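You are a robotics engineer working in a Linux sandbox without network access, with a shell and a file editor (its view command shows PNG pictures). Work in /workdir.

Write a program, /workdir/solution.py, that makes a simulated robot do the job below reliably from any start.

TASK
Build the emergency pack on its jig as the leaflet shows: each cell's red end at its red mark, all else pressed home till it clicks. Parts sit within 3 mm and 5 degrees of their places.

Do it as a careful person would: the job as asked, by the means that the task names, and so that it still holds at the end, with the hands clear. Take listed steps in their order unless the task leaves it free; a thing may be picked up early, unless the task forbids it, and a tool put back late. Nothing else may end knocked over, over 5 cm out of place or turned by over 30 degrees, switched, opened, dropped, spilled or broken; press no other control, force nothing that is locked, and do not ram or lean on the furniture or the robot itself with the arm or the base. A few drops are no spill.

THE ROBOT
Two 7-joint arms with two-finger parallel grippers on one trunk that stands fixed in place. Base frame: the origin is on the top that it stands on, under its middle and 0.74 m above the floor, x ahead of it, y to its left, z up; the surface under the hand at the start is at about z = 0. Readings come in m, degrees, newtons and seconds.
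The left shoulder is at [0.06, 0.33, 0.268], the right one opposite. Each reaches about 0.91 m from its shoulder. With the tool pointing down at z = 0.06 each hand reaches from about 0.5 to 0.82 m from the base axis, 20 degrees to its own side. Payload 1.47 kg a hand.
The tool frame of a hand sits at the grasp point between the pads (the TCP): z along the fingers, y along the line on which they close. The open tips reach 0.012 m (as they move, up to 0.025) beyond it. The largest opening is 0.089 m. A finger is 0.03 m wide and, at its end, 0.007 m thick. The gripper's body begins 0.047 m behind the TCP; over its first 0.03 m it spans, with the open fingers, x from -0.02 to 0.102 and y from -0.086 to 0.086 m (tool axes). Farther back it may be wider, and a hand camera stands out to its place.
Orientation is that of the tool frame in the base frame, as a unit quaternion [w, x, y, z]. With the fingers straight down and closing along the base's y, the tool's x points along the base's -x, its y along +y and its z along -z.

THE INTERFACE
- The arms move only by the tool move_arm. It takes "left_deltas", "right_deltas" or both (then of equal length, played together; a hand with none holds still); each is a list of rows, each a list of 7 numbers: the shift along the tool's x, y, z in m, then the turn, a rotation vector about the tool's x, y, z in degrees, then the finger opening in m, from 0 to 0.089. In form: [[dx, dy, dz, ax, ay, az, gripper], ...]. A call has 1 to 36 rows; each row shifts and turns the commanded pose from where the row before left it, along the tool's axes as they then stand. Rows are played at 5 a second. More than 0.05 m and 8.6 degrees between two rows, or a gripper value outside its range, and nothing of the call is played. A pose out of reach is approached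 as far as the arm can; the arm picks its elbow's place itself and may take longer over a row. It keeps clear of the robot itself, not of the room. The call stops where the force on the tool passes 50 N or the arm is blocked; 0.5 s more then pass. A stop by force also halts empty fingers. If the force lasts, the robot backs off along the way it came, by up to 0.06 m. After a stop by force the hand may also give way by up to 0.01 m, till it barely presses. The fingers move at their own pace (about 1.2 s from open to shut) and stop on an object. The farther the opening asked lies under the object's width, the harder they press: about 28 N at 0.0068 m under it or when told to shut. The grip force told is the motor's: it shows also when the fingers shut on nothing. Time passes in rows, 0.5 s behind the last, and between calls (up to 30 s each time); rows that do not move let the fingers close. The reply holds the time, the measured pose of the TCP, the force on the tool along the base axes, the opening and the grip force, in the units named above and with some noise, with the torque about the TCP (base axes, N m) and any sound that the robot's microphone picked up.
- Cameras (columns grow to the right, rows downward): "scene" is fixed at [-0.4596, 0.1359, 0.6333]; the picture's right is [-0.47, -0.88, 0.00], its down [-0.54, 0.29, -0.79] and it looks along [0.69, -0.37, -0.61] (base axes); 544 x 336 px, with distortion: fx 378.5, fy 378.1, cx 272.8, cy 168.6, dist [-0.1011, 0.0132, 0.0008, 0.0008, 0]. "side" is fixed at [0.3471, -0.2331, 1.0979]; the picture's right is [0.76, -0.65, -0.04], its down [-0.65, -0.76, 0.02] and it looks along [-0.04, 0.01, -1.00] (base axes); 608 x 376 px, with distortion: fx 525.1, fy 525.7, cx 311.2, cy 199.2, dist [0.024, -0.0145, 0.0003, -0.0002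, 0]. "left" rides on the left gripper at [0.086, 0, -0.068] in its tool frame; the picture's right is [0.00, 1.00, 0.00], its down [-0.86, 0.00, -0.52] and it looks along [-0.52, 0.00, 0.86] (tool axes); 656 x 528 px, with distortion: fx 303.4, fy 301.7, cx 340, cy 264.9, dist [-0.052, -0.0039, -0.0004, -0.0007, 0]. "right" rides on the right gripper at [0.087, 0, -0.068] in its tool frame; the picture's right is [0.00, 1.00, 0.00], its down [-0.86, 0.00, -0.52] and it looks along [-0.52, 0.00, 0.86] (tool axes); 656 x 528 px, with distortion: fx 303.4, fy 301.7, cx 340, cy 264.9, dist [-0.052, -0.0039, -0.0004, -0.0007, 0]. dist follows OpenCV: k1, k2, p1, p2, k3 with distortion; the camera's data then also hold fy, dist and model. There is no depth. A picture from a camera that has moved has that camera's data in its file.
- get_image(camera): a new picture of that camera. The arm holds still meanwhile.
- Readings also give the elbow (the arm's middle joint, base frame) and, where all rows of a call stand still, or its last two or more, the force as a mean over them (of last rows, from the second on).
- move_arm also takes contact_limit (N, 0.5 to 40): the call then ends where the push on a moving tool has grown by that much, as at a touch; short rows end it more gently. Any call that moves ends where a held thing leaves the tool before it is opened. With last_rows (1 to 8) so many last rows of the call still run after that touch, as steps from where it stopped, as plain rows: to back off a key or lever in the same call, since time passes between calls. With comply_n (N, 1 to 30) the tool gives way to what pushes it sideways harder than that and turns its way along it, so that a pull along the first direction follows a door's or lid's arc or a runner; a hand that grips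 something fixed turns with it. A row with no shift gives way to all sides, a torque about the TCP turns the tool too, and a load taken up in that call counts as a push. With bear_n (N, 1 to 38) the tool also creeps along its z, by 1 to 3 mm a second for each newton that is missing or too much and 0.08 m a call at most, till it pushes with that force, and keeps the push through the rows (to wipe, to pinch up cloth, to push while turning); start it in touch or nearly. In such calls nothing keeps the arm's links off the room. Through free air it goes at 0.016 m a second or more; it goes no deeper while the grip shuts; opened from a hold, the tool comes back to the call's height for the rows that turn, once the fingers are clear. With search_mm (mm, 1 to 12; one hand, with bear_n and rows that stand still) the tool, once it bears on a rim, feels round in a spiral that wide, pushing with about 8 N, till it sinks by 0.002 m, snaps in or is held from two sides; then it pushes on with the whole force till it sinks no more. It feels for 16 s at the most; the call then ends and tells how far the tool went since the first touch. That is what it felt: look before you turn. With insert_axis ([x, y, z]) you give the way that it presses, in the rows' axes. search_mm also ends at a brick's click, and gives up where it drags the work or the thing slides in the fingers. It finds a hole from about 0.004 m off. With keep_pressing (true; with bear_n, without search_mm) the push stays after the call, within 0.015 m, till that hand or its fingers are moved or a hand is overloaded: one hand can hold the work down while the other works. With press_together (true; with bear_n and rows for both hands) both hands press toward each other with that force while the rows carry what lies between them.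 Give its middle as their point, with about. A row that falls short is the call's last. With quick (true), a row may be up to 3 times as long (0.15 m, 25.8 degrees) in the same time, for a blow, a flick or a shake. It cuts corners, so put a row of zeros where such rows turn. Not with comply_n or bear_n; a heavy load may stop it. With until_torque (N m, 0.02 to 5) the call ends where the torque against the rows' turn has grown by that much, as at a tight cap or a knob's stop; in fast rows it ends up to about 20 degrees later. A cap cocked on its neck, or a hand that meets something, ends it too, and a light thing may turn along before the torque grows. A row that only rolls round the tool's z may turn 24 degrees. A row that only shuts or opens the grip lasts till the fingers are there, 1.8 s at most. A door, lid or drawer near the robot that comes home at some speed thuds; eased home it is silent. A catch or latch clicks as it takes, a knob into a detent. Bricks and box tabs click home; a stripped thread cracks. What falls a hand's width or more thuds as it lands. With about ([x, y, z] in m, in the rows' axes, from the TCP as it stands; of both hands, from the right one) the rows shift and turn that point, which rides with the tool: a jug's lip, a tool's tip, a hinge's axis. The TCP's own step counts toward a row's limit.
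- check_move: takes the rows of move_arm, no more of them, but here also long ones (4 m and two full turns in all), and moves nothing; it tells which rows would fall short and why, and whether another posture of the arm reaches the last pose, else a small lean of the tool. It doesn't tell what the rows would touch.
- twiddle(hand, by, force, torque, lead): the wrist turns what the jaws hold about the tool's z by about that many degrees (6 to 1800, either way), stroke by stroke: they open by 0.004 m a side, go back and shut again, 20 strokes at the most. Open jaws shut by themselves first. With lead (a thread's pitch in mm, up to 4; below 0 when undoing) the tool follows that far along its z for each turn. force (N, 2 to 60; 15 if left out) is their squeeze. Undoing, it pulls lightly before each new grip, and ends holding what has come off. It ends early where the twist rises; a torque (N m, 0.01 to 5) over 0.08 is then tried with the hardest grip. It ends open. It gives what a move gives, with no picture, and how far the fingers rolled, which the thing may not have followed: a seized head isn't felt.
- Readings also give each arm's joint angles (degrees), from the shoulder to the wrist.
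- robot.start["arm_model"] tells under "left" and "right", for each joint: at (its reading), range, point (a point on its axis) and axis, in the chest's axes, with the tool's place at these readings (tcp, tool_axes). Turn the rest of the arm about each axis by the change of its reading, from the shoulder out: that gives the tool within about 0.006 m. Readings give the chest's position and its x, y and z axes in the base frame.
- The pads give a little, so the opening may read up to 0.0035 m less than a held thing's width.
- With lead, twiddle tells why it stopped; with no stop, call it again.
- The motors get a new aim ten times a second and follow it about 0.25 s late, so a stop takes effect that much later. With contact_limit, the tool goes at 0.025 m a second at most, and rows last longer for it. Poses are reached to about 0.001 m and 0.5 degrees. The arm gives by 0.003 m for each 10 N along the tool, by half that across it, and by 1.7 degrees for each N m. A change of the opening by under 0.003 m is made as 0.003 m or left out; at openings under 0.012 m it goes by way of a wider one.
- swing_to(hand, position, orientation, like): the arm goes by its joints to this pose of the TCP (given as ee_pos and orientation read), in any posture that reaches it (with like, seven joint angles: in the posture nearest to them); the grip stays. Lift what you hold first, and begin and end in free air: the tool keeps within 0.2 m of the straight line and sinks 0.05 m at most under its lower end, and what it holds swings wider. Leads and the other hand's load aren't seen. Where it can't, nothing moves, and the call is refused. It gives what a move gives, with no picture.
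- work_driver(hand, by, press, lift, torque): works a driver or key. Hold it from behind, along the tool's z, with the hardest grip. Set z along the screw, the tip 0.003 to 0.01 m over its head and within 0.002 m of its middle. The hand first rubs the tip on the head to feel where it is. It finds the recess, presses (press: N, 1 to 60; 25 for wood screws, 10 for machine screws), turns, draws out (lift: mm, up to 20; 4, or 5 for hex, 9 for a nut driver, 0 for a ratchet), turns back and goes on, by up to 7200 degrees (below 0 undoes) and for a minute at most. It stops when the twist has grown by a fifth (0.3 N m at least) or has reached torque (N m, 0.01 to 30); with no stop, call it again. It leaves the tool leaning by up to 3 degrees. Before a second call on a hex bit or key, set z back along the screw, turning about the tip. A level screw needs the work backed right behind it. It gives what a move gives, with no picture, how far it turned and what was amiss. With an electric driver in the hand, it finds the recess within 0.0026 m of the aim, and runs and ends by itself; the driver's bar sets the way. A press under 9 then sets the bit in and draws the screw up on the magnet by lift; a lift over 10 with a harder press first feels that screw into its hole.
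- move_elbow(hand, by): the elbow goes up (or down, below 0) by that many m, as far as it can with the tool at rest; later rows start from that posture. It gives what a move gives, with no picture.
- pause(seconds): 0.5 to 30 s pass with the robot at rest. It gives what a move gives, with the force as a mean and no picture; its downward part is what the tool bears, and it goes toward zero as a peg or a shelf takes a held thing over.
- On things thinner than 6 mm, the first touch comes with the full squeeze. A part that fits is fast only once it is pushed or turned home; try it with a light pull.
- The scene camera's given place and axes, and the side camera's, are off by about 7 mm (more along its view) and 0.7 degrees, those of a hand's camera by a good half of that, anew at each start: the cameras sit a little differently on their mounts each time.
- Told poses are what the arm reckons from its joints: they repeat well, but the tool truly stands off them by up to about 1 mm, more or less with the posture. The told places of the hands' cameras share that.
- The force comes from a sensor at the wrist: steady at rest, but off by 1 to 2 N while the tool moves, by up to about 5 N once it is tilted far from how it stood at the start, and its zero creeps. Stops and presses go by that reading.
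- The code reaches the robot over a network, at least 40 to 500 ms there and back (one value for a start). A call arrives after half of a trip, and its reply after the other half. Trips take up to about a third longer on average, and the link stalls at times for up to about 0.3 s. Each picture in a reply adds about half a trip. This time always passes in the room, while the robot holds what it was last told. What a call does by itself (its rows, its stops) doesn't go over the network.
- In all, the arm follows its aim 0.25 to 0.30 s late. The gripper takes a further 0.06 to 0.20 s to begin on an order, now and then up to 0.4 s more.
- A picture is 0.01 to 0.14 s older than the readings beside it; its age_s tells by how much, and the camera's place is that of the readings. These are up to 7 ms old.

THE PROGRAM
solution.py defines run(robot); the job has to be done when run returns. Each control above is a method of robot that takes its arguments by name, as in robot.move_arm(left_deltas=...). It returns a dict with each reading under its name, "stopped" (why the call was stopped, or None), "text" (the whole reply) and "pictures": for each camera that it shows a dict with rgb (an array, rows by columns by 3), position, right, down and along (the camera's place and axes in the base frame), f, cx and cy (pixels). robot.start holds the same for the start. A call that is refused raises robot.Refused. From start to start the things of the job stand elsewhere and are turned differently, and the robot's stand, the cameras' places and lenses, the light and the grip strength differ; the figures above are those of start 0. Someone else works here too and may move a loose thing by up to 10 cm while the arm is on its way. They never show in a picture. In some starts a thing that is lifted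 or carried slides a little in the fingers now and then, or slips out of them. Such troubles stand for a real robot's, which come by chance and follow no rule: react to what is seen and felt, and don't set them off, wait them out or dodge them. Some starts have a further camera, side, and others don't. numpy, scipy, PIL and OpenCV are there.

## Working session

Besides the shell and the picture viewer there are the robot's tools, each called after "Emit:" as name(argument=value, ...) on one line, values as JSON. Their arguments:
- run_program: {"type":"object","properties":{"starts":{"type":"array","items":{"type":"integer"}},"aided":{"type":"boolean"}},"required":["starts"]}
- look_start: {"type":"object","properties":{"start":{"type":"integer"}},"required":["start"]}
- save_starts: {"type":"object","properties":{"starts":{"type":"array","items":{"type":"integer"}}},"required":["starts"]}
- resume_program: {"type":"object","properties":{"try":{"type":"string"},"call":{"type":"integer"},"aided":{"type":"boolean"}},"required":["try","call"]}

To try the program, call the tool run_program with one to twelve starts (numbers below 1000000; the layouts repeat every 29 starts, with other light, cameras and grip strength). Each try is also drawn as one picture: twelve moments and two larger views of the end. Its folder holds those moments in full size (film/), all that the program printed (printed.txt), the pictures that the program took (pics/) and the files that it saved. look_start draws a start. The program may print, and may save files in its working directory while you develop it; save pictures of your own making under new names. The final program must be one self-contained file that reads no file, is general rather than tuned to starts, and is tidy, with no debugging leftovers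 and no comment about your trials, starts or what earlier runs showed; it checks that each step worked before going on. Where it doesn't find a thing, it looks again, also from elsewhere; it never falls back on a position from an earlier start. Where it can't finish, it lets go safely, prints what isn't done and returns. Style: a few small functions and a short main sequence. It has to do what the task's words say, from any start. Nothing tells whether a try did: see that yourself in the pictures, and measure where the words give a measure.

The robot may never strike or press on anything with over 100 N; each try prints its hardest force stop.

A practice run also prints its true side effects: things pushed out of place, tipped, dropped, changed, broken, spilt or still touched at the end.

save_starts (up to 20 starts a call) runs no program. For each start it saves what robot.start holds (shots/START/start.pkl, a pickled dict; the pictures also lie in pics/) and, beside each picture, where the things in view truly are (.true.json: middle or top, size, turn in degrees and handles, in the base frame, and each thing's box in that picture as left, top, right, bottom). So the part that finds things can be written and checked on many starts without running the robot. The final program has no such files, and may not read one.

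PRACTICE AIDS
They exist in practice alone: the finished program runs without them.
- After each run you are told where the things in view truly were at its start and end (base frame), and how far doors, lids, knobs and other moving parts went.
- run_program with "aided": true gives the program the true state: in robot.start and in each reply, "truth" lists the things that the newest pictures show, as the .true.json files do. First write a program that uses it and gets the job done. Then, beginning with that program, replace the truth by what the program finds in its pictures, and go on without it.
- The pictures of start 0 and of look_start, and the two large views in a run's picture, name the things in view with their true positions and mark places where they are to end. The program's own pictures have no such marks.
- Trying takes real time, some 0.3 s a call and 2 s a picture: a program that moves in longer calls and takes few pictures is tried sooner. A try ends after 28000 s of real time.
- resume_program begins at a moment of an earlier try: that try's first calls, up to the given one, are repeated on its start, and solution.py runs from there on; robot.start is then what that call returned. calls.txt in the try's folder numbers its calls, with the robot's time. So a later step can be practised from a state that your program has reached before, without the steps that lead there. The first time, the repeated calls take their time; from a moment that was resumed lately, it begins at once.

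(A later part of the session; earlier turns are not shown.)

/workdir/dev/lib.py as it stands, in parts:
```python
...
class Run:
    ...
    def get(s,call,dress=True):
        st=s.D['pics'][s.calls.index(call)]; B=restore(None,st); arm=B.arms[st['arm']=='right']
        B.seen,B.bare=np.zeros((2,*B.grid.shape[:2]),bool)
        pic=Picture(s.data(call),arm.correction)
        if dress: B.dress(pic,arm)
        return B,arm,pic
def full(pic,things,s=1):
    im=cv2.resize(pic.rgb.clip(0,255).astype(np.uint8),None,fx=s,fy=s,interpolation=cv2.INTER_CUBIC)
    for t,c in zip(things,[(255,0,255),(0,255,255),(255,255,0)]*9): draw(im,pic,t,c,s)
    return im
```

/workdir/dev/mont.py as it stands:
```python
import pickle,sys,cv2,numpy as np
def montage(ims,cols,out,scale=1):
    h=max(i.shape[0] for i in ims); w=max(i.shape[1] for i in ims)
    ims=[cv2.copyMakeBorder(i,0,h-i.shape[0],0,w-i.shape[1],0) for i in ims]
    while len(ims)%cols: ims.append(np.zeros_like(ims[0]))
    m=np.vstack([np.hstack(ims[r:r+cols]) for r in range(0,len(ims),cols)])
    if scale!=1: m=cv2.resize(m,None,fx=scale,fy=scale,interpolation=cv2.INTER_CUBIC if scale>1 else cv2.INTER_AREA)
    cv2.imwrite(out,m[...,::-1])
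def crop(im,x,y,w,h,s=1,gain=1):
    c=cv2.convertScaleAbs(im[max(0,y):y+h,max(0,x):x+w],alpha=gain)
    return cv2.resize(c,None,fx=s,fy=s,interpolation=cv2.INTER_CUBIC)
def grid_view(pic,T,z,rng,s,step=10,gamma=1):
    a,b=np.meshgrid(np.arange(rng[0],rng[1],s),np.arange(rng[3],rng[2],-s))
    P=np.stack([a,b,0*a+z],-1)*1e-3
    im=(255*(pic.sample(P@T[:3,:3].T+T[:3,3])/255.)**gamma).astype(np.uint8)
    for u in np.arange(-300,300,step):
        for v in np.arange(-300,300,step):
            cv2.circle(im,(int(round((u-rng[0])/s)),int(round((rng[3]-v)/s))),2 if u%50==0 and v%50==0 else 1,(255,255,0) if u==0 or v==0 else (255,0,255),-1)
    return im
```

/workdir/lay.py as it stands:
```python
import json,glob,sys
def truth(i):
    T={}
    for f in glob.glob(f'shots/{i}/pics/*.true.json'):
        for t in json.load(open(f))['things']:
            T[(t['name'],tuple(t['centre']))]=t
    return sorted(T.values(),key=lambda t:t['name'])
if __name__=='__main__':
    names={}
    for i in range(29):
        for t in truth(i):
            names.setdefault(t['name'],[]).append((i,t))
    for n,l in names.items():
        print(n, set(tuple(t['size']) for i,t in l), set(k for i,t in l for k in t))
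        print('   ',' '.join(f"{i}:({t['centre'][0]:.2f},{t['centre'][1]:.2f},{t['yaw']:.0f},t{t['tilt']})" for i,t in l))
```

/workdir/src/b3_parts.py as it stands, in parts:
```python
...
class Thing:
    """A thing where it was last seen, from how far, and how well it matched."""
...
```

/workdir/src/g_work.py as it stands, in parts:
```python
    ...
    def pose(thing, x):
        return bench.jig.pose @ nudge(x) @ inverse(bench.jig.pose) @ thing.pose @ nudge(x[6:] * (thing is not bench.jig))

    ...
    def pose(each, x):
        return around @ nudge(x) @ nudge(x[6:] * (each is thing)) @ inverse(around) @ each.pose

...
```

```bash
cd /workdir && cat dev/hooks.py dev/lib.py dev/show.sh dev/ed.py dev/nolog.py dev/plantest.py; ls runs; df -h /workdir
```

```text
# ---------------------------------------------------------------- dev hooks
import pickle, time, base64, zlib, traceback
np.set_printoptions(suppress=True, linewidth=200)
DEV = dict(calls=0, pics=[], states={}, truth=None, t=0., resume=None, stop=99)
ALL = {k.name: k for k in (*KINDS, JIG, LEAFLET)}


LOG = open('log.txt', 'w', buffering=1)


def log(*a):
    print(f"[{DEV['calls']}]", *[np.round(v, 2) if isinstance(v, (float, np.ndarray, np.floating)) else v for v in a], file=LOG)


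def pack(t):
    return t and (t.kind.name, t.pose.copy(), t.distance, t.score, t.sure)


def unpack(p):
    if p is None:
        return None
    t = Thing(ALL[p[0]], *p[1:4]); t.sure = p[4]
    return t


def dump(bench, grids=True):
    return dict(jig=pack(bench.jig), leaflet=pack(bench.leaflet), loose=[pack(t) for t in bench.loose], seated=[pack(t) for t in bench.seated],
                seen=bench.seen.copy() if grids else None, bare=bench.bare.copy() if grids else None, failures=bench.failures,
                arms=[dict({k: getattr(a, k) for k in ('opening', 'held', 'rest', 'correction', 'mount', 'q', 'pose', 'aim', 'width', 'chain_data', 'holding', 'clicked')}, trail=a.trail[-12:], refused=list(a.refused), load=pack(a.load)) for a in bench.arms])


def restore(robot, s):
    bench = object.__new__(globals().get('_Bench', Bench))
    bench.robot, bench.arms = robot, []
    for name, d in zip(('left', 'right'), s['arms']):
        a = Arm.__new__(Arm); a.__dict__.update(d); a.robot, a.name, a.bench, a.load = robot, name, bench, unpack(d['load'])
        a.aim = d.get('aim', a.pose); a.trail = list(d.get('trail', [])); a.refused = list(d.get('refused', [])); a.holding = d.get('holding', a.width); a.clicked = d.get('clicked', False); a.chain = Chain(*a.chain_data); bench.arms.append(a)
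    bench.stand = stand_blocks([arm.chain.foot for arm in bench.arms])
    bench.grid = np.stack(np.meshgrid(*[np.arange(SQUARE / 2 - half, half, SQUARE) for half in BENCH], [0]), -1)[:, :, 0]
    bench.jig, bench.leaflet, bench.failures, bench.seen, bench.bare = unpack(s['jig']), unpack(s['leaflet']), s['failures'], s['seen'], s['bare']
    bench.doubts = []
    bench.loose, bench.seated = [unpack(p) for p in s['loose']], [unpack(p) for p in s['seated']]
    return bench


def log_picture(arm, picture):
    DEV['pics'].append(dict(dump(arm.bench, False), call=DEV['calls'], arm=arm.name))


def log_swing(arm, q, reply):
    if reply['stopped'] or abs(arm.q - q).max() > .3:
        log('SWING', arm.name, np.degrees(arm.q - q), reply["stopped"])


def notes(reply):
    skip = ('time_s', 'left_', 'right_', 'chest', 'truth', 'left joints', 'right joints', 'stops so far')
    return ' | '.join(l for l in reply['text'].split('\n') if l.strip() and not l.startswith(skip)).replace('the force on the tool changed by as much as was asked; the commanded pose now lies on the row\'s line, as far along as the tool got', 'touch')[:420]


def log_move(arm, rows, options, reply):
    extra = notes(reply)
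    log('   ', arm.name[0], len(rows), np.sum(rows, 0)[:3] * 1e3, {k: v for k, v in options.items() if k not in ('insert_axis', 'comply_n')} or '', 'z', arm.pose[2, 3] * 1e3, 'e', ((inverse(arm.aim) @ arm.pose)[:3, 3] * 1e3).round(1),
        'F', arm.force, 'w', arm.width * 1e3, reply[arm.name + '_grasp_force'], extra)


def log_things(bench):
    log('things', ' '.join(f"{t.kind.name[:4]}({t.middle[0]*1e3:.0f},{t.middle[1]*1e3:.0f},{t.score:.2f})" for t in bench.loose if not getattr(t, 'told', 0)))
    for t in bench.loose:
        t.told = 1


def log_guesses(guesses):
    log('guess', ' '.join(f"{t.kind.name[:4]}:{t.score:.2f}/{t.pose[2,2]:.0f}/{heading(t.pose[:,2]):.0f}" for t in guesses[:4]))


def log_truth(bench, thing):
    truth = DEV['truth']
    truth = truth.get('things') if isinstance(truth, dict) else truth
    if truth:
        t = min(truth, key=lambda t: np.linalg.norm(np.subtract(t['centre'], thing.middle)))
        log('truth', t['name'], (np.subtract(t['centre'], thing.middle)) * 1e3, 'yaw', t['yaw'], heading(thing.pose[:, 0]), 'tilt', t.get('tilt'))


def log_plan(bench, thing, plan):
    log('plan', thing.kind.name, plan.purpose, plan.arm.name, plan.cost, 'at', thing.middle * 1e3, 'pitch', np.degrees(np.arcsin((plan.pose @ plan.grasp)[2, 0])), '' if plan.goal is None else plan.goal[:3, 3] * 1e3)


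def log_failure(bench, trouble):
    DEV['fails'] = DEV.get('fails', 0) + 1
    DEV['states'][DEV['calls']] = dump(bench)
    log('FAILURE', DEV['fails'], trouble)
    if DEV['fails'] >= DEV.get('maxfail', 99):
        raise SystemExit


def log_state(bench):
    DEV['states'][DEV['calls']] = dump(bench)
    log('STATE', len(bench.seated), STEPS[len(bench.seated)][0].name, 't', DEV['t'], 'cpu', time.process_time())
    if len(bench.seated) >= DEV['stop']:
        raise SystemExit


class Counted:
    def __init__(self, robot):
        self.robot = robot

    def __getattr__(self, name):
        f = getattr(self.robot, name)
        if name in ('start', 'Refused'):
            return f

        def call(**k):
            reply = f(**k)
            DEV['calls'] += 1
            DEV['t'] = reply.get('time_s', DEV['t'])
            DEV['truth'] = reply.get('truth') or DEV['truth']
            return reply
        return call


_run, _prepare, _arm_init = run, prepare, Arm.__init__


def _init(self, robot, name, bench):
    self.chain_data = robot.start['arm_model'][name], np.array(robot.start['chest position'])
    _arm_init(self, robot, name, bench)


Arm.__init__ = _init


_Bench = Bench


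def prepare(bench):
    if not DEV['resume']:
        _prepare(bench)


def Bench(robot):
    if DEV['resume']:
        DEV['calls'], s = pickle.loads(zlib.decompress(base64.b64decode(DEV['resume'])))
        DEV['start'] = s
        return restore(robot, s)
    return _Bench(robot)


def run(robot):
    try:
        _run(Counted(robot))
    except SystemExit:
        pass
    except Exception:
        print(traceback.format_exc()); log(traceback.format_exc())
    log('END t', DEV['t'], 'cpu', time.process_time()); print('calls', DEV['calls'], 't', DEV['t'], 'cpu', round(time.process_time()))
    pickle.dump(DEV, open('dev.pkl', 'wb'))


_sits_well = sits_well


def sits_well(bench, picture, thing, parent):
    ok = _sits_well(bench, picture, thing, parent)
    log_truth(bench, thing)
    if thing.kind.name in DEV.get('top', []):
        DEV['top'].remove(thing.kind.name)
        return False
    return ok
import sys,pickle,time,glob,json,os; sys.path.insert(0,'/workdir/dev'); sys.path.insert(0,'/workdir')
from mont import *
import lay
for f in sorted(glob.glob('/workdir/src/*.py')): exec(compile(open(f).read(),f,'exec'))
def paint(pic): return (PALETTE[pic.classes]).astype(np.uint8)
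def draw(im,pic,thing,col=(255,0,255),s=1,off=(0,0)):
    L=inverse(pic.camera)@thing.pose; pts,n,ch=outline(pic,thing,L)
    for p in pic.pixels(moved(L,pts)): cv2.circle(im,tuple(int(v) for v in np.round(((p-off+.5)*s-.5)*16)),12,col,-1,cv2.LINE_AA,4)
    return im
def zoom(pic,things,s=3,pad=20,gamma=1,around=None):
    px=np.concatenate([pic.project(moved(t.pose,t.kind.shape.frame())) for t in (around or things)])
    lo=np.clip(px.min(0)-pad,0,600).astype(int); hi=np.clip(px.max(0)+pad,10,700).astype(int)
    im=cv2.resize((255*(pic.rgb[lo[1]:hi[1],lo[0]:hi[0]].clip(0,255)/255)**gamma).astype(np.uint8),None,fx=s,fy=s,interpolation=cv2.INTER_CUBIC)
    for t,c in zip(things,[(255,0,255),(0,255,255),(255,255,0)]*9): draw(im,pic,t,c,s,lo)
    return im
exec(open('/workdir/dev/nolog.py').read())
class Fake:
    class Refused(Exception): pass
    def __init__(s,i): s.start=pickle.load(open(f'/workdir/shots/{i}/start.pkl','rb'))
def true_jig(i):
    cells=[t for t in lay.truth(i) if 'cell' in t['name']]
    return shift(*np.mean([t['centre'] for t in cells],0)[:2])@turn(z=cells[0]['yaw'])@shift(-.255,.11)
def true_leaflet(i):
    t=[t for t in lay.truth(i) if 'leaf' in t['name']][0]
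    return shift(*t['centre'][:2])@turn(z=t['yaw'])@shift(y=-.0965)
class Sim(Fake):
    """kinematics only"""
    def __init__(s,i): Fake.__init__(s,i); s.state={k:v for k,v in s.start.items() if k!='pictures'}; s.state['stopped']=None; s.n=0
    def put(s,hand,q):
        T=s.bench.arms[hand=='right'].chain.forward(q)[0][0]; x,y,z,w=Rotation.from_matrix(T[:3,:3]).as_quat()
        s.state.update({hand+'_ee_pos':T[:3,3],hand+'_orientation':[w,x,y,z],hand+'_joint angles':np.degrees(q)}); return s.state
    def swing_to(s,hand,position,orientation,like): s.n+=1; return s.put(hand,np.radians(like))
    def move_arm(s,left_deltas=None,right_deltas=None,**k):
        hand='left' if left_deltas else 'right'; a=s.bench.arms[hand=='right']; T=a.pose
        for r in left_deltas or right_deltas: T=T@shift(*r[:3])@turn(*r[3:6])
        s.state[hand+'_opening']=r[6]
        return s.put(hand,a.chain.solve(T,a.q)[0][0])
def sim_bench(i):
    r=Sim(i); r.bench=B=Bench(r); return B
KEY={'case':CASE,'board':BOARD,'fuse':FUSE,'relay':RELAY,'green lamp':GREEN,'orange':ORANGE,'cord':CORD,'cell':CELL,'lid':LID,'cover':COVER,'lens':LENS,'button':BUTTON}
def kind_of(n): return next((k for s,k in KEY.items() if s in n),None)
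def true_bench(i,rng=None):
    B=sim_bench(i); B.jig=Thing(JIG,true_jig(i)); B.leaflet=Thing(LEAFLET,true_leaflet(i)@LEAN); B.make_room()
    for t in lay.truth(i):
        k=kind_of(t['name'])
        if k:
            rest=k.rests[1 if k is FUSE else 2 if k in(GREEN,ORANGE,CORD) else 0]
            B.loose.append(Thing(k,shift(*t['centre'][:2])@turn(z=t['yaw']+(rng.integers(4)*90 if rng and k.socket else 0))@rest))
    sq=B.squares; balls=np.c_[sq.reshape(-1,3),np.zeros(B.bare.size)][:,None]
    B.bare=(clearance(balls,[t.block() for t in B.things]+B.tall).reshape(B.bare.shape)>.01)&(abs(B.grid[...,0])<.5)&(abs(B.grid[...,1]+.05)<.3); B.seen[:]=True
    return B
_h={}; _src=open('/workdir/dev/hooks.py').read(); exec(_src[:_src.index('LOG =')]+_src[_src.index('def pack('):_src.index('def log_picture(')])
class Run:
    def __init__(s,r,st='*'):
        s.dir=glob.glob(f'/workdir/runs/{int(r):03d}_start{st}')[0]; s.D=pickle.load(open(s.dir+'/dev.pkl','rb'))
        s.files=[f for f in sorted(glob.glob(s.dir+'/pics/*.png')) if not os.path.basename(f).startswith('000')]
        s.files.sort(key=lambda f:int(os.path.basename(f).split('_')[0])); s.files=s.files[-len(s.D['pics']):]
        s.calls=[p['call'] for p in s.D['pics']]
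    def data(s,call):
        f=s.files[s.calls.index(call)]; d=json.load(open(f[:-4]+'.json')); d['rgb']=cv2.imread(f)[...,::-1].copy(); return d
    def get(s,call,dress=True):
        st=s.D['pics'][s.calls.index(call)]; B=restore(None,st); arm=B.arms[st['arm']=='right']
        B.seen,B.bare=np.zeros((2,*B.grid.shape[:2]),bool)
        pic=Picture(s.data(call),arm.correction)
        if dress: B.dress(pic,arm)
        return B,arm,pic
def full(pic,things,s=1):
    im=cv2.resize(pic.rgb.clip(0,255).astype(np.uint8),None,fx=s,fy=s,interpolation=cv2.INTER_CUBIC)
    for t,c in zip(things,[(255,0,255),(0,255,255),(255,255,0)]*9): draw(im,pic,t,c,s)
    return im
#!/bin/bash
# show.sh RUN FROM TO [all]
if [ -n "$4" ]; then F='^$'; else F='^\[[0-9]*\]     [lr] '; fi
grep -av "$F" /workdir/runs/$1/log.txt | awk -F'[][]' -v a=$2 -v b=$3 '$2>=a && $2<=b' | cut -c1-${W:-200}
def sub(p,*pairs):
    p=p if p.startswith(('/','dev/')) else '/workdir/src/'+p
    s=open(p).read()
    for a,b in pairs:
        assert a in s,(p,a)
        s=s.replace(a,b)
    open(p,'w').write(s)
def log(*a): print(*[np.round(v,2) if isinstance(v,(float,np.ndarray)) else v for v in a])
def log_picture(*a): pass
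def log_swing(*a): pass
def log_move(*a): pass
def log_things(*a): pass
def log_guesses(*a): pass
def log_truth(*a): pass
def log_state(*a): pass
def log_failure(*a): pass
def log_plan(*a): pass
import sys
from lib import *
Arm.picture=lambda self:None
def test(i,seed=0,verbose=False):
    B=true_bench(i,np.random.default_rng(seed) if seed else None); out=[]; t0=time.process_time()
    for st in STEPS:
        B.failures=0; seat=B.parent(st).pose@st.seat; s=st.kind.name[:4]+':'
        thing=next((t for t in B.loose if t.kind is st.kind),None)
        if thing is None:
            B.seated.append(Thing(st.kind,seat)); continue
        for n in range(5):
            stage='look'
            try:
                for a in B.arms:
                    if a.load: a.load=None
                B.close_look(thing)
                stage='plan'; plan=choose_plan(B,thing,seat); arm=plan.arm
                stage='take'; arm.other.park(); arm.grip(plan.width+SLACK); thing.pose=plan.pose; hover(arm,thing.pose@plan.grasp,LIFT)
                arm.opening=0.; arm.load,arm.held,arm.holding=thing,inverse(plan.grasp),0; B.loose.remove(thing); B.bare|=B.footprint(thing)
                try:
                    if plan.goal is None:
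                        stage='seat'; top=max(moved(t.pose,t.kind.shape.corners)[:,2].max() for t in (B.jig,*B.seated))
                        hover(arm,seat@plan.grasp,top+.012-seat[2,3]); arm.load=None; thing.pose=seat; B.seated.append(thing); s+=f'S{arm.name[0]}{plan.cost:.0f}'; break
                    stage='put'; hover(arm,plan.goal@plan.grasp,LIFT)
                except Trouble:
                    B.loose.append(thing); raise
                arm.load=None; B.loose.append(thing); g=plan.goal
                tip=plan.purpose=='tip'
                if tip:
                    T=g@plan.grasp@turn(y=90+(TIP_TO-TIP_FROM))@inverse(plan.grasp); T=resting(thing.kind.shape,T)[0]
                    thing.pose=shift(*moved(g,thing.kind.shape.middle)[:2])@T
                else: thing.pose=g
                s+=('T' if tip else 'M')+arm.name[0]+('' if tip else f'({np.degrees(np.arcsin((g@plan.grasp)[2,0])):.0f})')
            except Trouble as e:
                B.failures+=1; s+=f'[{stage}]'
                if verbose: print(st.kind.name,stage,e,thing.middle.round(3))
        else:
            s+='FAIL'; B.loose.remove(thing); thing.pose=seat; B.seated.append(thing)
        out.append(s)
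    print(i,' '.join(o for o in out if verbose or '[' in o or 'M' in o or o[-1] not in '012'),'swings',B.robot.n,'cpu',round(time.process_time()-t0),flush=True)
if __name__=='__main__':
    for i in sys.argv[2:]: test(int(i),int(sys.argv[1]))
004_start8
005_start4
006_start4
007_start23
008_start25
009_start15
010_start15
011_start15
012_start15
013_start15
014_start15
015_start15
016_start15
017_start15
018_start15
019_start15
020_start0
020_start12
020_start14
021_start14
022_start15
023_start15
024_start0
024_start12
024_start14
024_start2
024_start6
024_start9
Filesystem      Size  Used Avail Use% Mounted on
/dev/vda        252G  2.3G   79G   3% /
```

```bash
cd /workdir && ls runs/024_start2 runs/024_start2/film | head -40; dev/show.sh 024_start2 0 200 | cut -c1-170 | head -70
```

```text
runs/024_start2:
calls.txt
dev.pkl
film
film.png
log.txt
pics
printed.txt
solution.py

runs/024_start2/film:
00_0s.png
01_45s.png
02_96s.png
03_190s.png
04_298s.png
05_462s.png
06_639s.png
07_789s.png
08_973s.png
09_1330s.png
10_1642s.png
11_1969s.png
[0] leaflet 1.08 [1.06, 0.17]
[26] calibrated [  0.87   0.32   0.     0.     0.     0.12   1.38  -0.24  -8.97   0.75   0.14  -0.16  -1.05  -0.82 -10.64   0.36   0.1   -0.15] 0.83
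[26] leaflet [  -9.32   -5.98    0.   1000.  ] 0.55
[26] things cell(244,-300,0.52) cord(436,68,0.97) butt(440,-117,0.65)
[26] things cell(236,-357,0.65) butt(440,-119,0.98) lens(327,-364,0.81)
[26] things case(234,-46,0.67) cove(107,-122,0.63) cord(181,-525,0.62) oran(148,-23,0.52)
[26] things case(235,-46,0.71) boar(361,198,0.51) rela(435,241,0.88)
[26] things oran(142,-21,0.70) cord(667,371,0.65) cord(160,295,0.64) butt(90,45,0.60) cord(182,422,0.58) lens(62,140,0.52)
[26] things boar(361,197,0.57) cord(436,68,1.01) cord(-6,264,0.58)
[26] things cell(244,-351,0.69) cord(-3,100,0.62)
[26] things lid(321,-479,0.69) cell(237,-264,0.58) cord(691,-487,0.58)
[26] things case(235,-46,0.78) rela(437,242,0.94)
[26] things butt(439,-119,1.02) lens(62,141,0.74)
[28] things cove(106,-123,0.90) cell(238,-258,0.89) cell(240,-308,0.88) oran(143,-22,0.94) butt(84,47,0.90) gree(58,143,0.82)
[30] things cell(246,-353,0.84) lid(326,-489,0.68) lens(325,-366,0.98) cord(254,-369,0.67) cord(252,-329,0.52) cord(250,-280,0.51)
[33] things rela(439,246,0.87)
[39] things oran(144,-22,0.98) cord(158,305,0.90) gree(58,143,0.88)
[43] things cell(243,-351,0.86) lid(323,-492,0.68)
[47] things 
[52] things cove(106,-123,0.91) cord(198,-442,0.52)
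[55] things 
[60] things gree(58,144,0.98)
[65] things 
[65] STATE 0 case t 105.9 cpu 12.53
[68] things case(235,-47,0.86)
[68] plan case seat right 0.0 at [234.5  -46.69   8.  ] pitch -0.0 
[71] over case [2.06 0.67] 0.08 [0.25]
[71] FAILURE 1 the case is no longer where it was seen
[75] things case(241,50,0.75) oran(144,-22,0.94) cord(138,-657,0.50)
[77] things case(241,49,0.78) cord(102,-646,0.53) cord(542,-643,0.51) cord(494,-641,0.51)
[77] plan case seat right 0.51 at [240.87  49.48   8.  ] pitch -0.0 
[80] over case [2.22 0.01] 0.77 [0.59]
[81] truth white pack case [-0.26 -2.67  0.  ] yaw -89.0 -89.12 tilt 0
[84] FAILURE 2 the case slipped out of the fingers
[88] things case(242,50,0.85) boar(361,196,0.66) oran(142,-23,0.97)
[88] plan case seat right 0.52 at [241.83  50.43   8.  ] pitch -0.0 
[91] over case [0.64 0.2 ] 0.89 [0.62]
[92] truth white pack case [-0.13 -0.99  0.  ] yaw -89.0 -88.96 tilt 0
[97] hold [-0.57  0.14  0.    0.    0.   -0.32] 0.68
[97] hold [-1.21 -0.03  2.39  0.02 -2.77 -0.81] 0.65
[97] parent [ 0.   -0.2  -0.75 -0.   -0.08 -0.06  0.    0.    0.    0.    0.    0.  ] 0.94
[99] aim [  0.07   0.16 -12.55] [ 0.08  0.16 -0.07]
[100] FAILURE 3 the case slipped out of the fingers
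[104] things 
[106] things 
[108] things cove(105,-124,0.96) butt(82,46,0.92)
[112] things 
[115] things 
[118] things 
[122] things lid(323,-491,0.79)
[126] things 
[129] things 
[133] things 
[136] things 
[140] things cell(241,-308,0.90) cord(592,-648,0.52) cord(550,-657,0.52)
[142] things 
[146] things 
[150] things butt(83,47,1.03)
[154] things lens(323,-366,0.92)
[159] things gree(58,144,0.98)
[165] things 
[170] things 
[176] things 
[183] things gree(57,143,1.01)
[190] things cove(106,-123,0.94)
[196] things 
[200] things 
```

View /workdir/start0/pics/000_side.png

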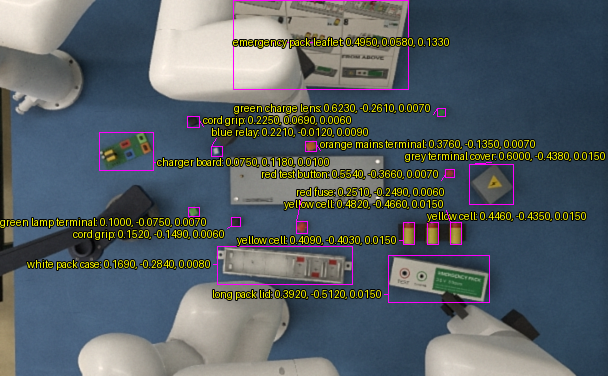

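```bash
cd /workdir && for r in runs/0*; do if [ -f $r/log.txt ]; then grep -a -B3 "slipped out" $r/log.txt | cut -c1-260 | sed "s|^|$(basename $r) |"; fi; done
```

```text
024_start2 [82]     r 7 [ 0.  0. 24.] {'contact_limit': 6} z 27.7 e [-0.2 -0.  -0.3] F [ 0.3  0.2 -0.1] w 64.0 0.0 
024_start2 [83]     r 1 [0. 0. 0.]  z 27.9 e [-0.1 -0.  -0.5] F [-0.6 -0.4  2. ] w 52.4 26.7 
024_start2 [84]     r 3 [ -0.  -0. -36.]  z 63.7 e [ 0.2  0.1 -0.3] F [0.2 1.  0.2] w 24.0 1.5 stopped in row 3 (right hand): the held thing left the tool; the commanded pose is now the measured one
024_start2 [84] FAILURE 2 the case slipped out of the fingers
024_start2 --
024_start2 [99]     r 3 [0.01 0.   9.  ] {'contact_limit': 5} z 49.3 e [0.1 0.2 0.1] F [ 0.4  0.4 -0.7] w 52.4 27.2 
024_start2 [99] aim [  0.07   0.16 -12.55] [ 0.08  0.16 -0.07]
024_start2 [100]     r 15 [ 0.02  0.   14.6 ] {'contact_limit': 3} z 47.3 e [ -0.2   1.1 -12.5] F [ 0.7 -0.6 -0.1] w 7.9 1.6 stopped in row 5 (right hand): the held thing left the tool; the commanded pose is now the measured one
024_start2 [100] FAILURE 3 the case slipped out of the fingers
024_start6 [124]     l 1 [0. 0. 0.]  z 29.0 e [ 0.3  0.  -0.3] F [ 0.3 -0.3  0. ] w 18.8 28.3 
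024_start6 [125]     l 3 [ -9.32  -0.   -34.77]  z 64.7 e [ 0.4 -0.2  0. ] F [ 0.6 -0.3  0. ] w 18.8 27.5 
024_start6 [127] SWING left [22.08  5.   -7.    2.6  -6.1  -7.1   1.  ] stopped (left hand): the held thing left the tool; the commanded pose is now the measured one
024_start6 [127] FAILURE 1 the fuse slipped out of the fingers
024_start6 --
024_start6 [616]     l 1 [0. 0. 0.]  z 35.9 e [-0.3  0.2  0.1] F [-0.2  0.1 -0.1] w 42.8 27.9 
024_start6 [617]     l 3 [ -0.   0. -36.]  z 72.5 e [ 0.2  0.4 -0.5] F [-0.3 -0.3 -0.2] w 39.5 1.0 
024_start6 [618] SWING left [ 0.15  4.84 -0.2   2.18 -0.38 -7.11  0.16] stopped (left hand): the held thing left the tool; the commanded pose is now the measured one
024_start6 [618] FAILURE 3 the cell slipped out of the fingers
024_start6 --
024_start6 [628]     l 1 [0. 0. 0.]  z 35.4 e [ 0.3  0.1 -0. ] F [-1.   0.1  0. ] w 43.1 27.4 
024_start6 [629]     l 3 [  9.32  -0.   -34.77]  z 71.8 e [ 0.4  0.2 -0.4] F [-0.9  0.3 -0.3] w 42.0 1.2 
024_start6 [630] SWING left [-0.75  6.54  1.27  1.41  2.22 -7.72 -2.39] stopped (left hand): the held thing left the tool; the commanded pose is now the measured one
024_start6 [630] FAILURE 4 the cell slipped out of the fingers
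024_start9 [93]     r 1 [0. 0. 0.]  z 33.4 e [ 1.   0.  -0.7] F [-0.1  0.1  0.4] w 20.0 27.6 
024_start9 [94]     r 3 [ -0.  -0. -36.]  z 69.1 e [ 0.5 -0.1 -0.4] F [-0.2  0.2  0.2] w 20.0 28.4 
024_start9 [97] SWING right [ 19.02  -7.72   2.2    0.79  -0.87   6.99 117.22] stopped (right hand): the held thing left the tool; the commanded pose is now the measured one
024_start9 [97] FAILURE 1 the board slipped out of the fingers
024_start9 --
024_start9 [690]     r 7 [-0.  0. 24.] {'contact_limit': 6} z 29.4 e [-0.1  0.4 -0.3] F [-0.3  0.   0.5] w 28.0 0.1 
024_start9 [691]     r 1 [0. 0. 0.]  z 29.5 e [-0.1  0.4 -0.4] F [-0.2 -0.2  0.6] w 16.0 27.6 
024_start9 [692]     r 3 [  0.  -0. -36.]  z 65.6 e [-0.  -0.1 -0.5] F [-0.2  0.1  0.5] w 0.0 18.9 stopped in row 3 (right hand): the held thing left the tool; the commanded pose is now the measured one
024_start9 [692] FAILURE 3 the button slipped out of the fingers
```

```bash
cd /workdir && sed -n 88,104p runs/024_start2/calls.txt | cut -c1-300
```

```text
88 137.6 s get_image
89 139.6 s move_arm
90 141.3 s swing_to
91 141.3 s get_image
92 142.3 s move_arm
93 144.3 s move_arm
94 146.2 s move_arm
95 147.4 s move_arm
96 149.4 s swing_to
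97 149.5 s get_image
98 151.2 s move_arm
99 152.4 s move_arm
100 154.1 s move_arm
101 156.8 s move_arm
102 159.1 s move_arm
103 160.7 s swing_to
104 160.8 s get_image
```

```bash
cd /workdir && grep -a "plan cell" runs/024*/log.txt | cut -c1-160; grep -a "FAILURE" runs/024*/log.txt | cut -c1-160
```

```text
runs/024_start0/log.txt:[543] plan cell seat left 0.0 at [ 409.63 -403.78   14.95] pitch 30.0 
runs/024_start0/log.txt:[582] plan cell seat right 0.0 at [ 445.53 -434.28   14.95] pitch -0.0 
runs/024_start0/log.txt:[607] plan cell seat right 0.0 at [ 483.49 -466.14   14.95] pitch -0.0 
runs/024_start14/log.txt:[586] plan cell seat left 0.0 at [256.97 -69.3   14.95] pitch -0.0 
runs/024_start14/log.txt:[618] plan cell seat left 0.0 at [ 258.38 -117.35   14.95] pitch -0.0 
runs/024_start14/log.txt:[642] plan cell seat left 0.0 at [ 259.16 -165.45   14.95] pitch -0.0 
runs/024_start6/log.txt:[578] plan cell seat left 0.01 at [ 244.6  -263.14   14.95] pitch -15.0 
runs/024_start6/log.txt:[610] plan cell seat left 0.15 at [ 239.01 -167.2    14.95] pitch -0.0 
runs/024_start6/log.txt:[622] plan cell seat left 0.64 at [ 240.75 -168.1    14.95] pitch 15.0 
runs/024_start6/log.txt:[634] plan cell seat left 0.33 at [ 231.47 -171.97   14.95] pitch -0.0 
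runs/024_start6/log.txt:[658] plan cell seat left 0.0 at [ 239.81 -215.89   14.95] pitch 15.0 
runs/024_start9/log.txt:[416] plan cell seat right 0.0 at [ 771.2  -121.61   14.95] pitch 15.0 
runs/024_start9/log.txt:[447] plan cell seat right 0.01 at [ 723.01 -118.29   14.95] pitch -30.0 
runs/024_start9/log.txt:[503] plan cell seat right 0.36 at [ 725.52 -118.01   14.95] pitch -30.0 
runs/024_start9/log.txt:[528] plan cell seat right 0.0 at [ 674.9  -115.2    14.95] pitch -0.0 
runs/024_start12/log.txt:[367] FAILURE 1 no orange terminal was found
runs/024_start12/log.txt:[470] FAILURE 2 no orange terminal was found
runs/024_start12/log.txt:[574] FAILURE 3 no orange terminal was found
runs/024_start12/log.txt:[697] FAILURE 4 no orange terminal was found
runs/024_start12/log.txt:[823] FAILURE 5 no orange terminal was found
runs/024_start12/log.txt:[937] FAILURE 6 no orange terminal was found
runs/024_start12/log.txt:[994] FAILURE 7 the left arm was refused: it found no way there; nothing moved
runs/024_start12/log.txt:[1108] FAILURE 8 no orange terminal was found
runs/024_start12/log.txt:[1163] FAILURE 9 the left arm was refused: it found no way there; nothing moved
runs/024_start12/log.txt:[1234] FAILURE 10 the left arm was refused: it found no way there; nothing moved
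runs/024_start14/log.txt:[64] FAILURE 1 the fingers did not close on the case
runs/024_start14/log.txt:[75] FAILURE 2 the fingers did not close on the case
runs/024_start14/log.txt:[87] FAILURE 3 the fingers did not close on the case
runs/024_start14/log.txt:[100] FAILURE 4 the fingers did not close on the case
runs/024_start14/log.txt:[111] FAILURE 5 the fingers did not close on the case
runs/024_start14/log.txt:[419] FAILURE 6 the cord grip is no longer where it was seen
runs/024_start14/log.txt:[700] FAILURE 7 the cover is no longer where it was seen
runs/024_start2/log.txt:[71] FAILURE 1 the case is no longer where it was seen
runs/024_start2/log.txt:[84] FAILURE 2 the case slipped out of the fingers
runs/024_start2/log.txt:[100] FAILURE 3 the case slipped out of the fingers
runs/024_start2/log.txt:[252] FAILURE 4 no case was found
runs/024_start2/log.txt:[408] FAILURE 5 no case was found
runs/024_start2/log.txt:[542] FAILURE 6 no case was found
runs/024_start2/log.txt:[689] FAILURE 7 no case was found
runs/024_start2/log.txt:[830] FAILURE 8 no case was found
runs/024_start2/log.txt:[973] FAILURE 9 no case was found
runs/024_start2/log.txt:[1132] FAILURE 10 no case was found
runs/024_start6/log.txt:[127] FAILURE 1 the fuse slipped out of the fingers
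runs/024_start6/log.txt:[294] FAILURE 2 the relay is no longer where it was seen
runs/024_start6/log.txt:[618] FAILURE 3 the cell slipped out of the fingers
runs/024_start6/log.txt:[630] FAILURE 4 the cell slipped out of the fingers
runs/024_start9/log.txt:[97] FAILURE 1 the board slipped out of the fingers
runs/024_start9/log.txt:[493] FAILURE 2 the cell did not go into its seat
runs/024_start9/log.txt:[692] FAILURE 3 the button slipped out of the fingers
```

```bash
cd /workdir && W=220 dev/show.sh 024_start9 447 470 all; echo; W=220 dev/show.sh 024_start9 493 528 all
```

```text
[447] things cell(723,-118,0.94) cell(675,-115,0.84)
[447] plan cell seat right 0.01 at [ 723.01 -118.29   14.95] pitch -30.0 
[448]     r 1 [0. 0. 0.]  z 28.4 e [ 0.5 -0.3 -0.1] F [-0.9 -0.1  0. ] w 54.8 0.1 
[451] over cell [0.41 1.  ] 0.78 [0.71]
[452]     r 1 [ 6.33  0.14 10.2 ]  z 57.8 e [-0.4  0.1 -0.5] F [-1.  -0.1  0.2] w 54.8 0.1 
[452] truth yellow cell [0.37 1.32 0.05] yaw -4.0 -4.96 tilt 11
[453]     r 6 [12.   -0.   20.78] {'contact_limit': 6} z 33.0 e [-0.1  0.1  0.3] F [-1.   0.1  0. ] w 54.8 0.1 
[454]     r 1 [0. 0. 0.]  z 33.2 e [-0.1  0.1  0.1] F [-0.7  0.1  0.4] w 43.2 26.9 
[455]     r 3 [-18.     0.   -31.18]  z 69.2 e [ 0.  -0.2  0. ] F [-0.9 -0.1 -0.5] w 43.2 27.0 
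[458] hold [ 2.55 -0.75  0.    0.    0.    0.17] 0.69
[458] hold [-0.73 -0.15  2.84 -0.09  2.72  0.07] 0.82
[458] parent [ 0.85 -0.14 -0.47 -0.02  0.01 -0.18 -1.3   0.24  0.01  0.    0.   -0.17] 0.8
[459]     r 1 [-2.99  1.04  0.47]  z 80.7 e [ 0.4 -0.4 -0. ] F [0.1 0.2 0. ] w 43.2 27.0 
[460] hold [-0.65  0.    0.    0.    0.   -0.03] 0.65
[460] hold [-2.55  0.48  2.39 -0.03 -0.27 -0.03] 0.82
[460] parent [ 0.77 -0.07 -0.62 -0.04 -0.03 -0.2  -1.55  0.64 -0.02  0.    0.   -0.42] 0.73
[461]     r 1 [ 0.29 -0.19  0.13]  z 80.5 e [ 0.2 -0.2  0. ] F [0.3 0.1 0. ] w 43.2 27.6 
[462]     r 5 [-0.03 -0.06 18.95] {'contact_limit': 5} z 61.3 e [-0.2  0.1  0.3] F [-0.1  0.3  0.2] w 43.2 27.4 
[462] aim [ -0.22   0.14 -15.71] [-0.17 -0.09 -0.19]
[463]     r 18 [-0.03 -0.05 18.  ] {'contact_limit': 3} z 52.6 e [ 1.5  0.4 -9. ] F [2.8 0.6 1.1] w 43.2 27.1 stopped in row 12 (right hand): touch
[463] touch [ 1.49  0.38 -7.01]
[464]     r 8 [-0.  -0.   0.4] {'bear_n': 10} z 48.3 e [ 0.5 -0.7  3.9] F [-1.5 -2.   9.4] w 43.2 27.6 
[464] press 10 [ 2.04 -0.28 -2.71] [ 0.17  0.01 -0.19]
[465]     r 8 [-0.   0.   0.4] {'bear_n': 18} z 48.2 e [-0.2  0.  -0.3] F [-0.7 -0.1 17.8] w 43.2 27.3 
[465] home [ 1.84 -0.26 -2.61] [ 0.42  0.46 -0.19]
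[466]     r 8 [-0.   0.   0.4] {'bear_n': 2} z 48.4 e [ 0.3  0.7 -0.6] F [ 0.3 -0.2  3.2] w 43.2 27.3 
[467] hold [-0.58  0.07  0.    0.    0.    0.19] 0.67
[467] hold [-1.37  0.25  0.78  0.01 -0.06  0.1 ] 0.7
[467] engaged [ 1.17 -0.57  3.01]
[468]     r 1 [  0.03  -0.03 -15.  ]  z 62.6 e [-0.4  0.2  0.8] F [-1.3  0.1 -1.5] w 43.2 26.8 
[470] hold [-2.67  0.24  0.    0.    0.    0.05] 0.41
[470] hold [-2.27  0.17 -0.46 -0.   -0.69  0.05] 0.41
[470] parent [ 1.13 -0.19 -0.58 -0.02  0.04 -0.13 -0.09  0.19  0.    0.    0.   -0.24] 0.44

[493]     r 2 [ -0.06   0.09 -15.  ]  z 63.2 e [-0.6 -0.5  0.2] F [-0.3  0.  -1.1] w 42.8 27.2 
[493] FAILURE 2 the cell did not go into its seat
[494]     r 3 [ -0.14   0.23 -36.8 ] {'contact_limit': 15} z 96.7 e [-6.3 -1.5  3.5] F [-7.2  1.4 -3.4] w 42.8 27.0 
[497]     r 9 [16.47  0.11 28.6 ] {'contact_limit': 6} z 36.2 e [ 0.1 -0.   0.6] F [-0.6  0.1 -0.9] w 42.8 27.3 
[498]     r 8 [2.49 0.02 4.33] {'contact_limit': 4} z 34.8 e [-2.1  0.3 -2.3] F [-0.7  0.   0.4] w 42.8 27.4 stopped in row 8 (right hand): touch
[499]     r 1 [0. 0. 0.]  z 34.7 e [0.  0.  0.1] F [-0.8  0.   0.1] w 50.8 0.1 
[500]     r 3 [-17.97  -0.06 -31.2 ]  z 70.5 e [ 0.9 -0.4 -0.2] F [-0.7  0.  -0.3] w 50.8 0.0 
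[501]     r 1 [0. 0. 0.]  z 70.4 e [ 1.  -0.1 -0.1] F [-1.   0.   0.1] w 88.8 0.1 
[503] things cell(675,-114,0.86) cell(726,-118,0.77)
[503] plan cell seat right 0.36 at [ 725.52 -118.01   14.95] pitch -30.0 
[504]     r 1 [0. 0. 0.]  z 64.9 e [ 0.2 -0.2 -0.3] F [-0.7  0.   0.8] w 54.8 0.0 
[507] over cell [0.3  0.09] 0.92 [0.92]
[508]     r 1 [ 5.79 -0.14 10.51]  z 57.2 e [-0.1  0.6  0.1] F [-0.7 -0.2  0. ] w 54.8 0.0 
[508] truth yellow cell [0.25 1.18 0.05] yaw -4.0 -4.37 tilt 11
[509]     r 6 [12.    0.   20.78] {'contact_limit': 6} z 33.2 e [-0.2  0.2  0.1] F [-0.7  0.3 -0.3] w 54.8 0.0 
[510]     r 1 [0. 0. 0.]  z 32.7 e [0.4 0.2 0.4] F [-0.7  0.1  0. ] w 42.8 27.6 
[511]     r 3 [-18.    -0.   -31.18]  z 68.4 e [ 1.  -0.2  0.3] F [-0.9 -0.2 -0.4] w 42.8 27.6 
[514] hold [ 0.49 -0.29  0.    0.    0.   -0.04] 0.77
[514] hold [ 0.02 -0.23  0.19  0.01  2.76 -0.05] 0.78
[514] parent [ 1.05 -0.01 -0.67 -0.03  0.01 -0.18 -1.91  1.2  -0.01  0.    0.    0.26] 0.54
[515]     r 1 [-1.33 -1.02  0.69]  z 79.6 e [-0.1 -0.   0.6] F [-0.3  0.  -0.2] w 42.8 27.4 
[516]     r 5 [ 0.06  0.03 18.95] {'contact_limit': 5} z 61.1 e [0.3 0.1 0.1] F [-0.2  0.4 -0.2] w 42.8 27.5 
[516] aim [  0.29   0.11 -15.86] [ 0.12 -0.18 -0.08]
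[517]     r 18 [ 0.05  0.03 18.  ] {'contact_limit': 3} z 55.4 e [  0.8  -0.3 -12.2] F [0.2 0.3 0.8] w 42.8 27.5 stopped in row 9 (right hand): touch
[517] touch [  0.78  -0.31 -10.17]
[518]     r 8 [0.  0.  0.4] {'bear_n': 10} z 53.4 e [ 0.2 -0.5  1.6] F [-1.1 -0.8  9. ] w 42.8 27.7 
[518] press 10 [ 0.95 -0.82 -8.16] [ 0.37  0.27 -0.08]
[519]     r 8 [-0.   0.   0.4] {'bear_n': 18} z 53.3 e [ 0.   0.1 -0.3] F [-0.2  0.5 15.6] w 42.8 26.9 
[519] home [ 0.96 -0.72 -8.06] [ 0.84  0.71 -0.08]
[520]     r 8 [-0.    0.01  0.4 ] {'bear_n': 2} z 47.0 e [-0.6  3.1  5.8] F [ 2.6 -0.5 -0.9] w 42.8 27.2 
[521] hold [-0.01 -0.01  0.    0.    0.    0.1 ] 0.76
[521] hold [-0.84  0.15  0.73 -0.02  0.12  0.09] 0.75
[521] engaged [ 0.14 -2.34  1.9 ]
[522]     r 1 [0. 0. 0.]  z 46.6 e [-0.9 -0.8  0.4] F [0.1 0.6 0.4] w 48.0 0.1 
[523]     r 3 [ -0.    -0.07 -36.  ]  z 82.9 e [-1.  -0.7  0.1] F [0.  0.8 0.1] w 48.0 0.0 
[524] sits [-0.59  0.05 -1.16 -0.04  0.02 -0.14] [-0.24 -0.68  2.23  0.26 -0.   -0.29] 0.62 [0.11]
[524] truth yellow cell [-1.86 -0.55  0.8 ] yaw 176.0 175.98 tilt 19
[524] STATE 10 cell t 866.6 cpu 64.04
[525]     r 2 [ -0.    -0.03 -16.78] {'contact_limit': 15} z 99.6 e [-0.9 -0.6  0.2] F [-0.1  0.   0.5] w 48.0 0.0 
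[526]     r 1 [0. 0. 0.]  z 99.3 e [-0.9 -0.6  0.5] F [-0.3  0.3  0.2] w 88.4 0.0 
[528] things cell(675,-115,0.87)
[528] plan cell seat right 0.0 at [ 674.9  -115.2    14.95] pitch -0.0 
```

```bash
cd /workdir && W=200 dev/show.sh 024_start9 416 446; W=200 dev/show.sh 024_start9 470 492 all; ./r <<'E'
from lib import *
R=Run(24,9); print([c for c in R.calls if 430<c<560])
ims=[]
for c in (458,467,470,514,521,524):
    B,arm,pic=R.get(c); ims.append(full(pic,[B.seated[0]]+([Thing(arm.load.kind,arm.pose@arm.held)] if arm.load else [])))
montage(ims,3,'/tmp/a.png') if 0 else cv2.imwrite('/tmp/a.png',np.vstack([np.hstack(ims[:3]),np.hstack(ims[3:])])[...,::-1])
E
```

```text
[416] things cell(771,-122,0.96) cell(723,-118,0.84)
[416] plan cell seat right 0.0 at [ 771.2  -121.61   14.95] pitch 15.0 
[419] over cell [0.12 0.11] 0.77 [0.95]
[420] truth yellow cell [-0.11  1.69  0.05] yaw -4.0 -3.87 tilt 9
[425] hold [0.11 1.   0.   0.   0.   0.02] 0.8
[425] hold [-0.44  0.94  0.62 -0.02 -0.45 -0.01] 0.8
[425] parent [-0.04 -0.28 -0.65  0.02  0.02 -0.17 -0.47  0.64  0.01  0.    0.    0.1 ] 0.85
[427] aim [  0.3    0.08 -16.19] [-0.16  0.32 -0.23]
[428] touch [ 0.58  0.24 -3.09]
[429] press 10 [ 1.21 -0.61 -0.59] [ 0.06  0.08 -0.23]
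[430] home [ 1.2  -0.71 -0.49] [ 0.07  0.31 -0.23]
[432] hold [0.03 0.01 0.   0.   0.   0.18] 0.65
[432] hold [-0.97 -0.13  0.93 -0.09 -0.69  0.18] 0.71
[432] engaged [ 0.49 -0.42  0.87]
[435] sits [-0.27 -0.17 -0.59 -0.04  0.   -0.22] [ 0.2   0.22  0.97 -0.7   0.16  0.56] 0.84 [0.18]
[435] truth yellow cell [-0.7  1.   0.8] yaw -4.0 -4.02 tilt 4
[438] top touch [-1.08  0.86 -2.05]
[443] sits [-0.28 -0.14 -0.55 -0.06  0.03 -0.15] [ 0.31  0.46 -0.38 -0.27 -0.01  0.59] 0.75 [0.18]
[443] truth yellow cell [ 0.3  1.  -0.2] yaw -4.0 -4.02 tilt 10
[443] STATE 9 cell t 727.0 cpu 60.74
[470] hold [-2.67  0.24  0.    0.    0.    0.05] 0.41
[470] hold [-2.27  0.17 -0.46 -0.   -0.69  0.05] 0.41
[470] parent [ 1.13 -0.19 -0.58 -0.02  0.04 -0.13 -0.09  0.19  0.    0.    0.   -0.24] 0.44
[471]     r 1 [3.73 0.19 0.62]  z 78.6 e [-4.5 -1.8  1.9] F [-7.1  0.8 -2.2] w 43.2 27.2 
[472] hold [-0.03  0.05  0.    0.    0.    0.  ] 0.41
[472] hold [-0.5   0.15  0.68 -0.   -0.68  0.03] 0.42
[472] parent [ 1.08 -0.08 -0.61 -0.03 -0.01 -0.15 -0.17  0.36 -0.01  0.    0.   -0.23] 0.43
[473]     r 1 [-0.13 -0.33 -0.01]  z 78.4 e [-4.3 -1.4  2.1] F [-7.3  0.8 -2.5] w 43.2 26.8 
[474]     r 5 [-0.02 -0.05 18.95] {'contact_limit': 5} z 62.0 e [-1.8 -0.5 -0.4] F [-4.4  0.4 -1.6] w 43.2 26.8 
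[474] aim [ -1.77  -0.46 -16.42] [ 0.15 -0.42 -0.4 ]
[475]     r 18 [-0.02 -0.05 18.  ] {'contact_limit': 3} z 56.4 e [ -0.9   0.1 -12.8] F [-3.7 -0.6  0.3] w 43.2 27.2 stopped in row 8 (right hand): touch
[475] touch [ -0.94   0.06 -10.82]
[476]     r 8 [ 0.  -0.   0.4] {'bear_n': 10} z 48.3 e [ 0.1 -0.   7.7] F [-0.3  1.3  6.8] w 43.2 27.3 
[476] press 10 [-0.95  0.04 -2.72] [ 0.4   0.38 -0.17]
[477]     r 8 [-0.   0.   0.4] {'bear_n': 18} z 48.2 e [-0.2  0.  -0.3] F [-1.2  0.  17.6] w 43.2 26.7 
[477] home [-1.15  0.06 -2.62] [ 0.42  0.95 -0.17]
[478]     r 8 [-0.01  0.    0.4 ] {'bear_n': 2} z 48.6 e [-1.8  1.5 -0.8] F [2.3 2.3 1.9] w 42.8 27.2 
[479] hold [ 2.34 -0.24  0.    0.    0.    0.01] 0.64
[479] hold [ 1.99 -0.18  0.35 -0.   -0.16 -0.02] 0.64
[479] engaged [-0.41 -0.98  2.93]
[480]     r 1 [  0.21  -0.07 -15.  ]  z 60.1 e [-1.3  1.2  3.5] F [ 2.2  0.1 -1. ] w 42.8 27.2 
[482] hold [ 0.17 -0.03  0.    0.    0.    0.07] 0.34
[482] hold [-2.35  0.15 -0.8  -0.02 -1.66  0.09] 0.37
[482] parent [ 0.88 -0.23 -0.61 -0.02  0.03 -0.16  0.04  0.2  -0.    0.    0.   -0.14] 0.42
[483]     r 1 [0.76 0.41 0.65]  z 80.0 e [-2.6 -1.4  0.5] F [-4.   1.  -1.5] w 42.8 27.2 
[484]     r 5 [-0.01 -0.05 18.95] {'contact_limit': 5} z 62.4 e [ 0.4  0.1 -0.9] F [-2.6  0.7 -1.4] w 42.8 27.2 
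[484] aim [  0.37   0.15 -16.85] [ 0.25 -0.27 -0.24]
[485]     r 18 [-0.01 -0.05 18.  ] {'contact_limit': 3} z 48.8 e [ 0.7  0.  -5.3] F [ 0.1  0.  -1.1] w 42.8 26.8 stopped in row 16 (right hand): touch
[485] touch [ 0.65 -0.   -3.25]
[486]     r 8 [ 0.  -0.   0.4] {'bear_n': 10} z 48.3 e [ 0.3 -0.1  0.1] F [-1.5 -1.   8.3] w 42.8 27.4 
[486] press 10 [ 0.94 -0.13 -2.75] [ 0.15  0.19 -0.13]
[487]     r 8 [-0.   0.   0.4] {'bear_n': 2} z 48.3 e [-1.   0.8 -0.4] F [-0.1 -0.1  1. ] w 42.8 27.3 
[488]     r 4 [0. 0. 0.] {'bear_n': 12, 'search_mm': 4} z 48.3 e [ 0.7 -3.5 -0. ] F [-2.4 -1.2  8. ] w 42.8 27.1 the right tool went since the first touch: [0.0008, 0.0032, -0.0002]
[488] search [ 0.56 -2.81 -2.76] [ 0.09 -1.53 -0.59]
[489]     r 1 [-0.2   0.98  0.01]  z 48.6 e [-0.4 -1.  -0.3] F [-2.3  0.2  7.3] w 42.8 27.7 
[490]     r 8 [ 0.  -0.   0.4] {'bear_n': 18} z 48.0 e [ 0.2 -1.2 -0.1] F [-1.2  0.2 15.4] w 42.8 27.1 
[490] home [ 0.54 -3.01 -2.46] [ 0.38  0.18 -0.13]
[491]     r 8 [-0.   0.   0.4] {'bear_n': 2} z 48.4 e [-0.8  2.4 -0.8] F [ 1.6  1.  -1.3] w 42.8 27.2 
[492] hold [ 0.09 -0.01  0.    0.    0.    0.17] 0.48
[492] hold [-1.    0.21  1.17  0.01 -0.69  0.1 ] 0.53
[492] engaged [-0.25  1.05  3.18]
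[432, 435, 443, 447, 451, 458, 460, 467, 470, 472, 479, 482, 492, 503, 507, 514, 521, 524, 528, 531, 537, 544, 547, 551, 555]
```

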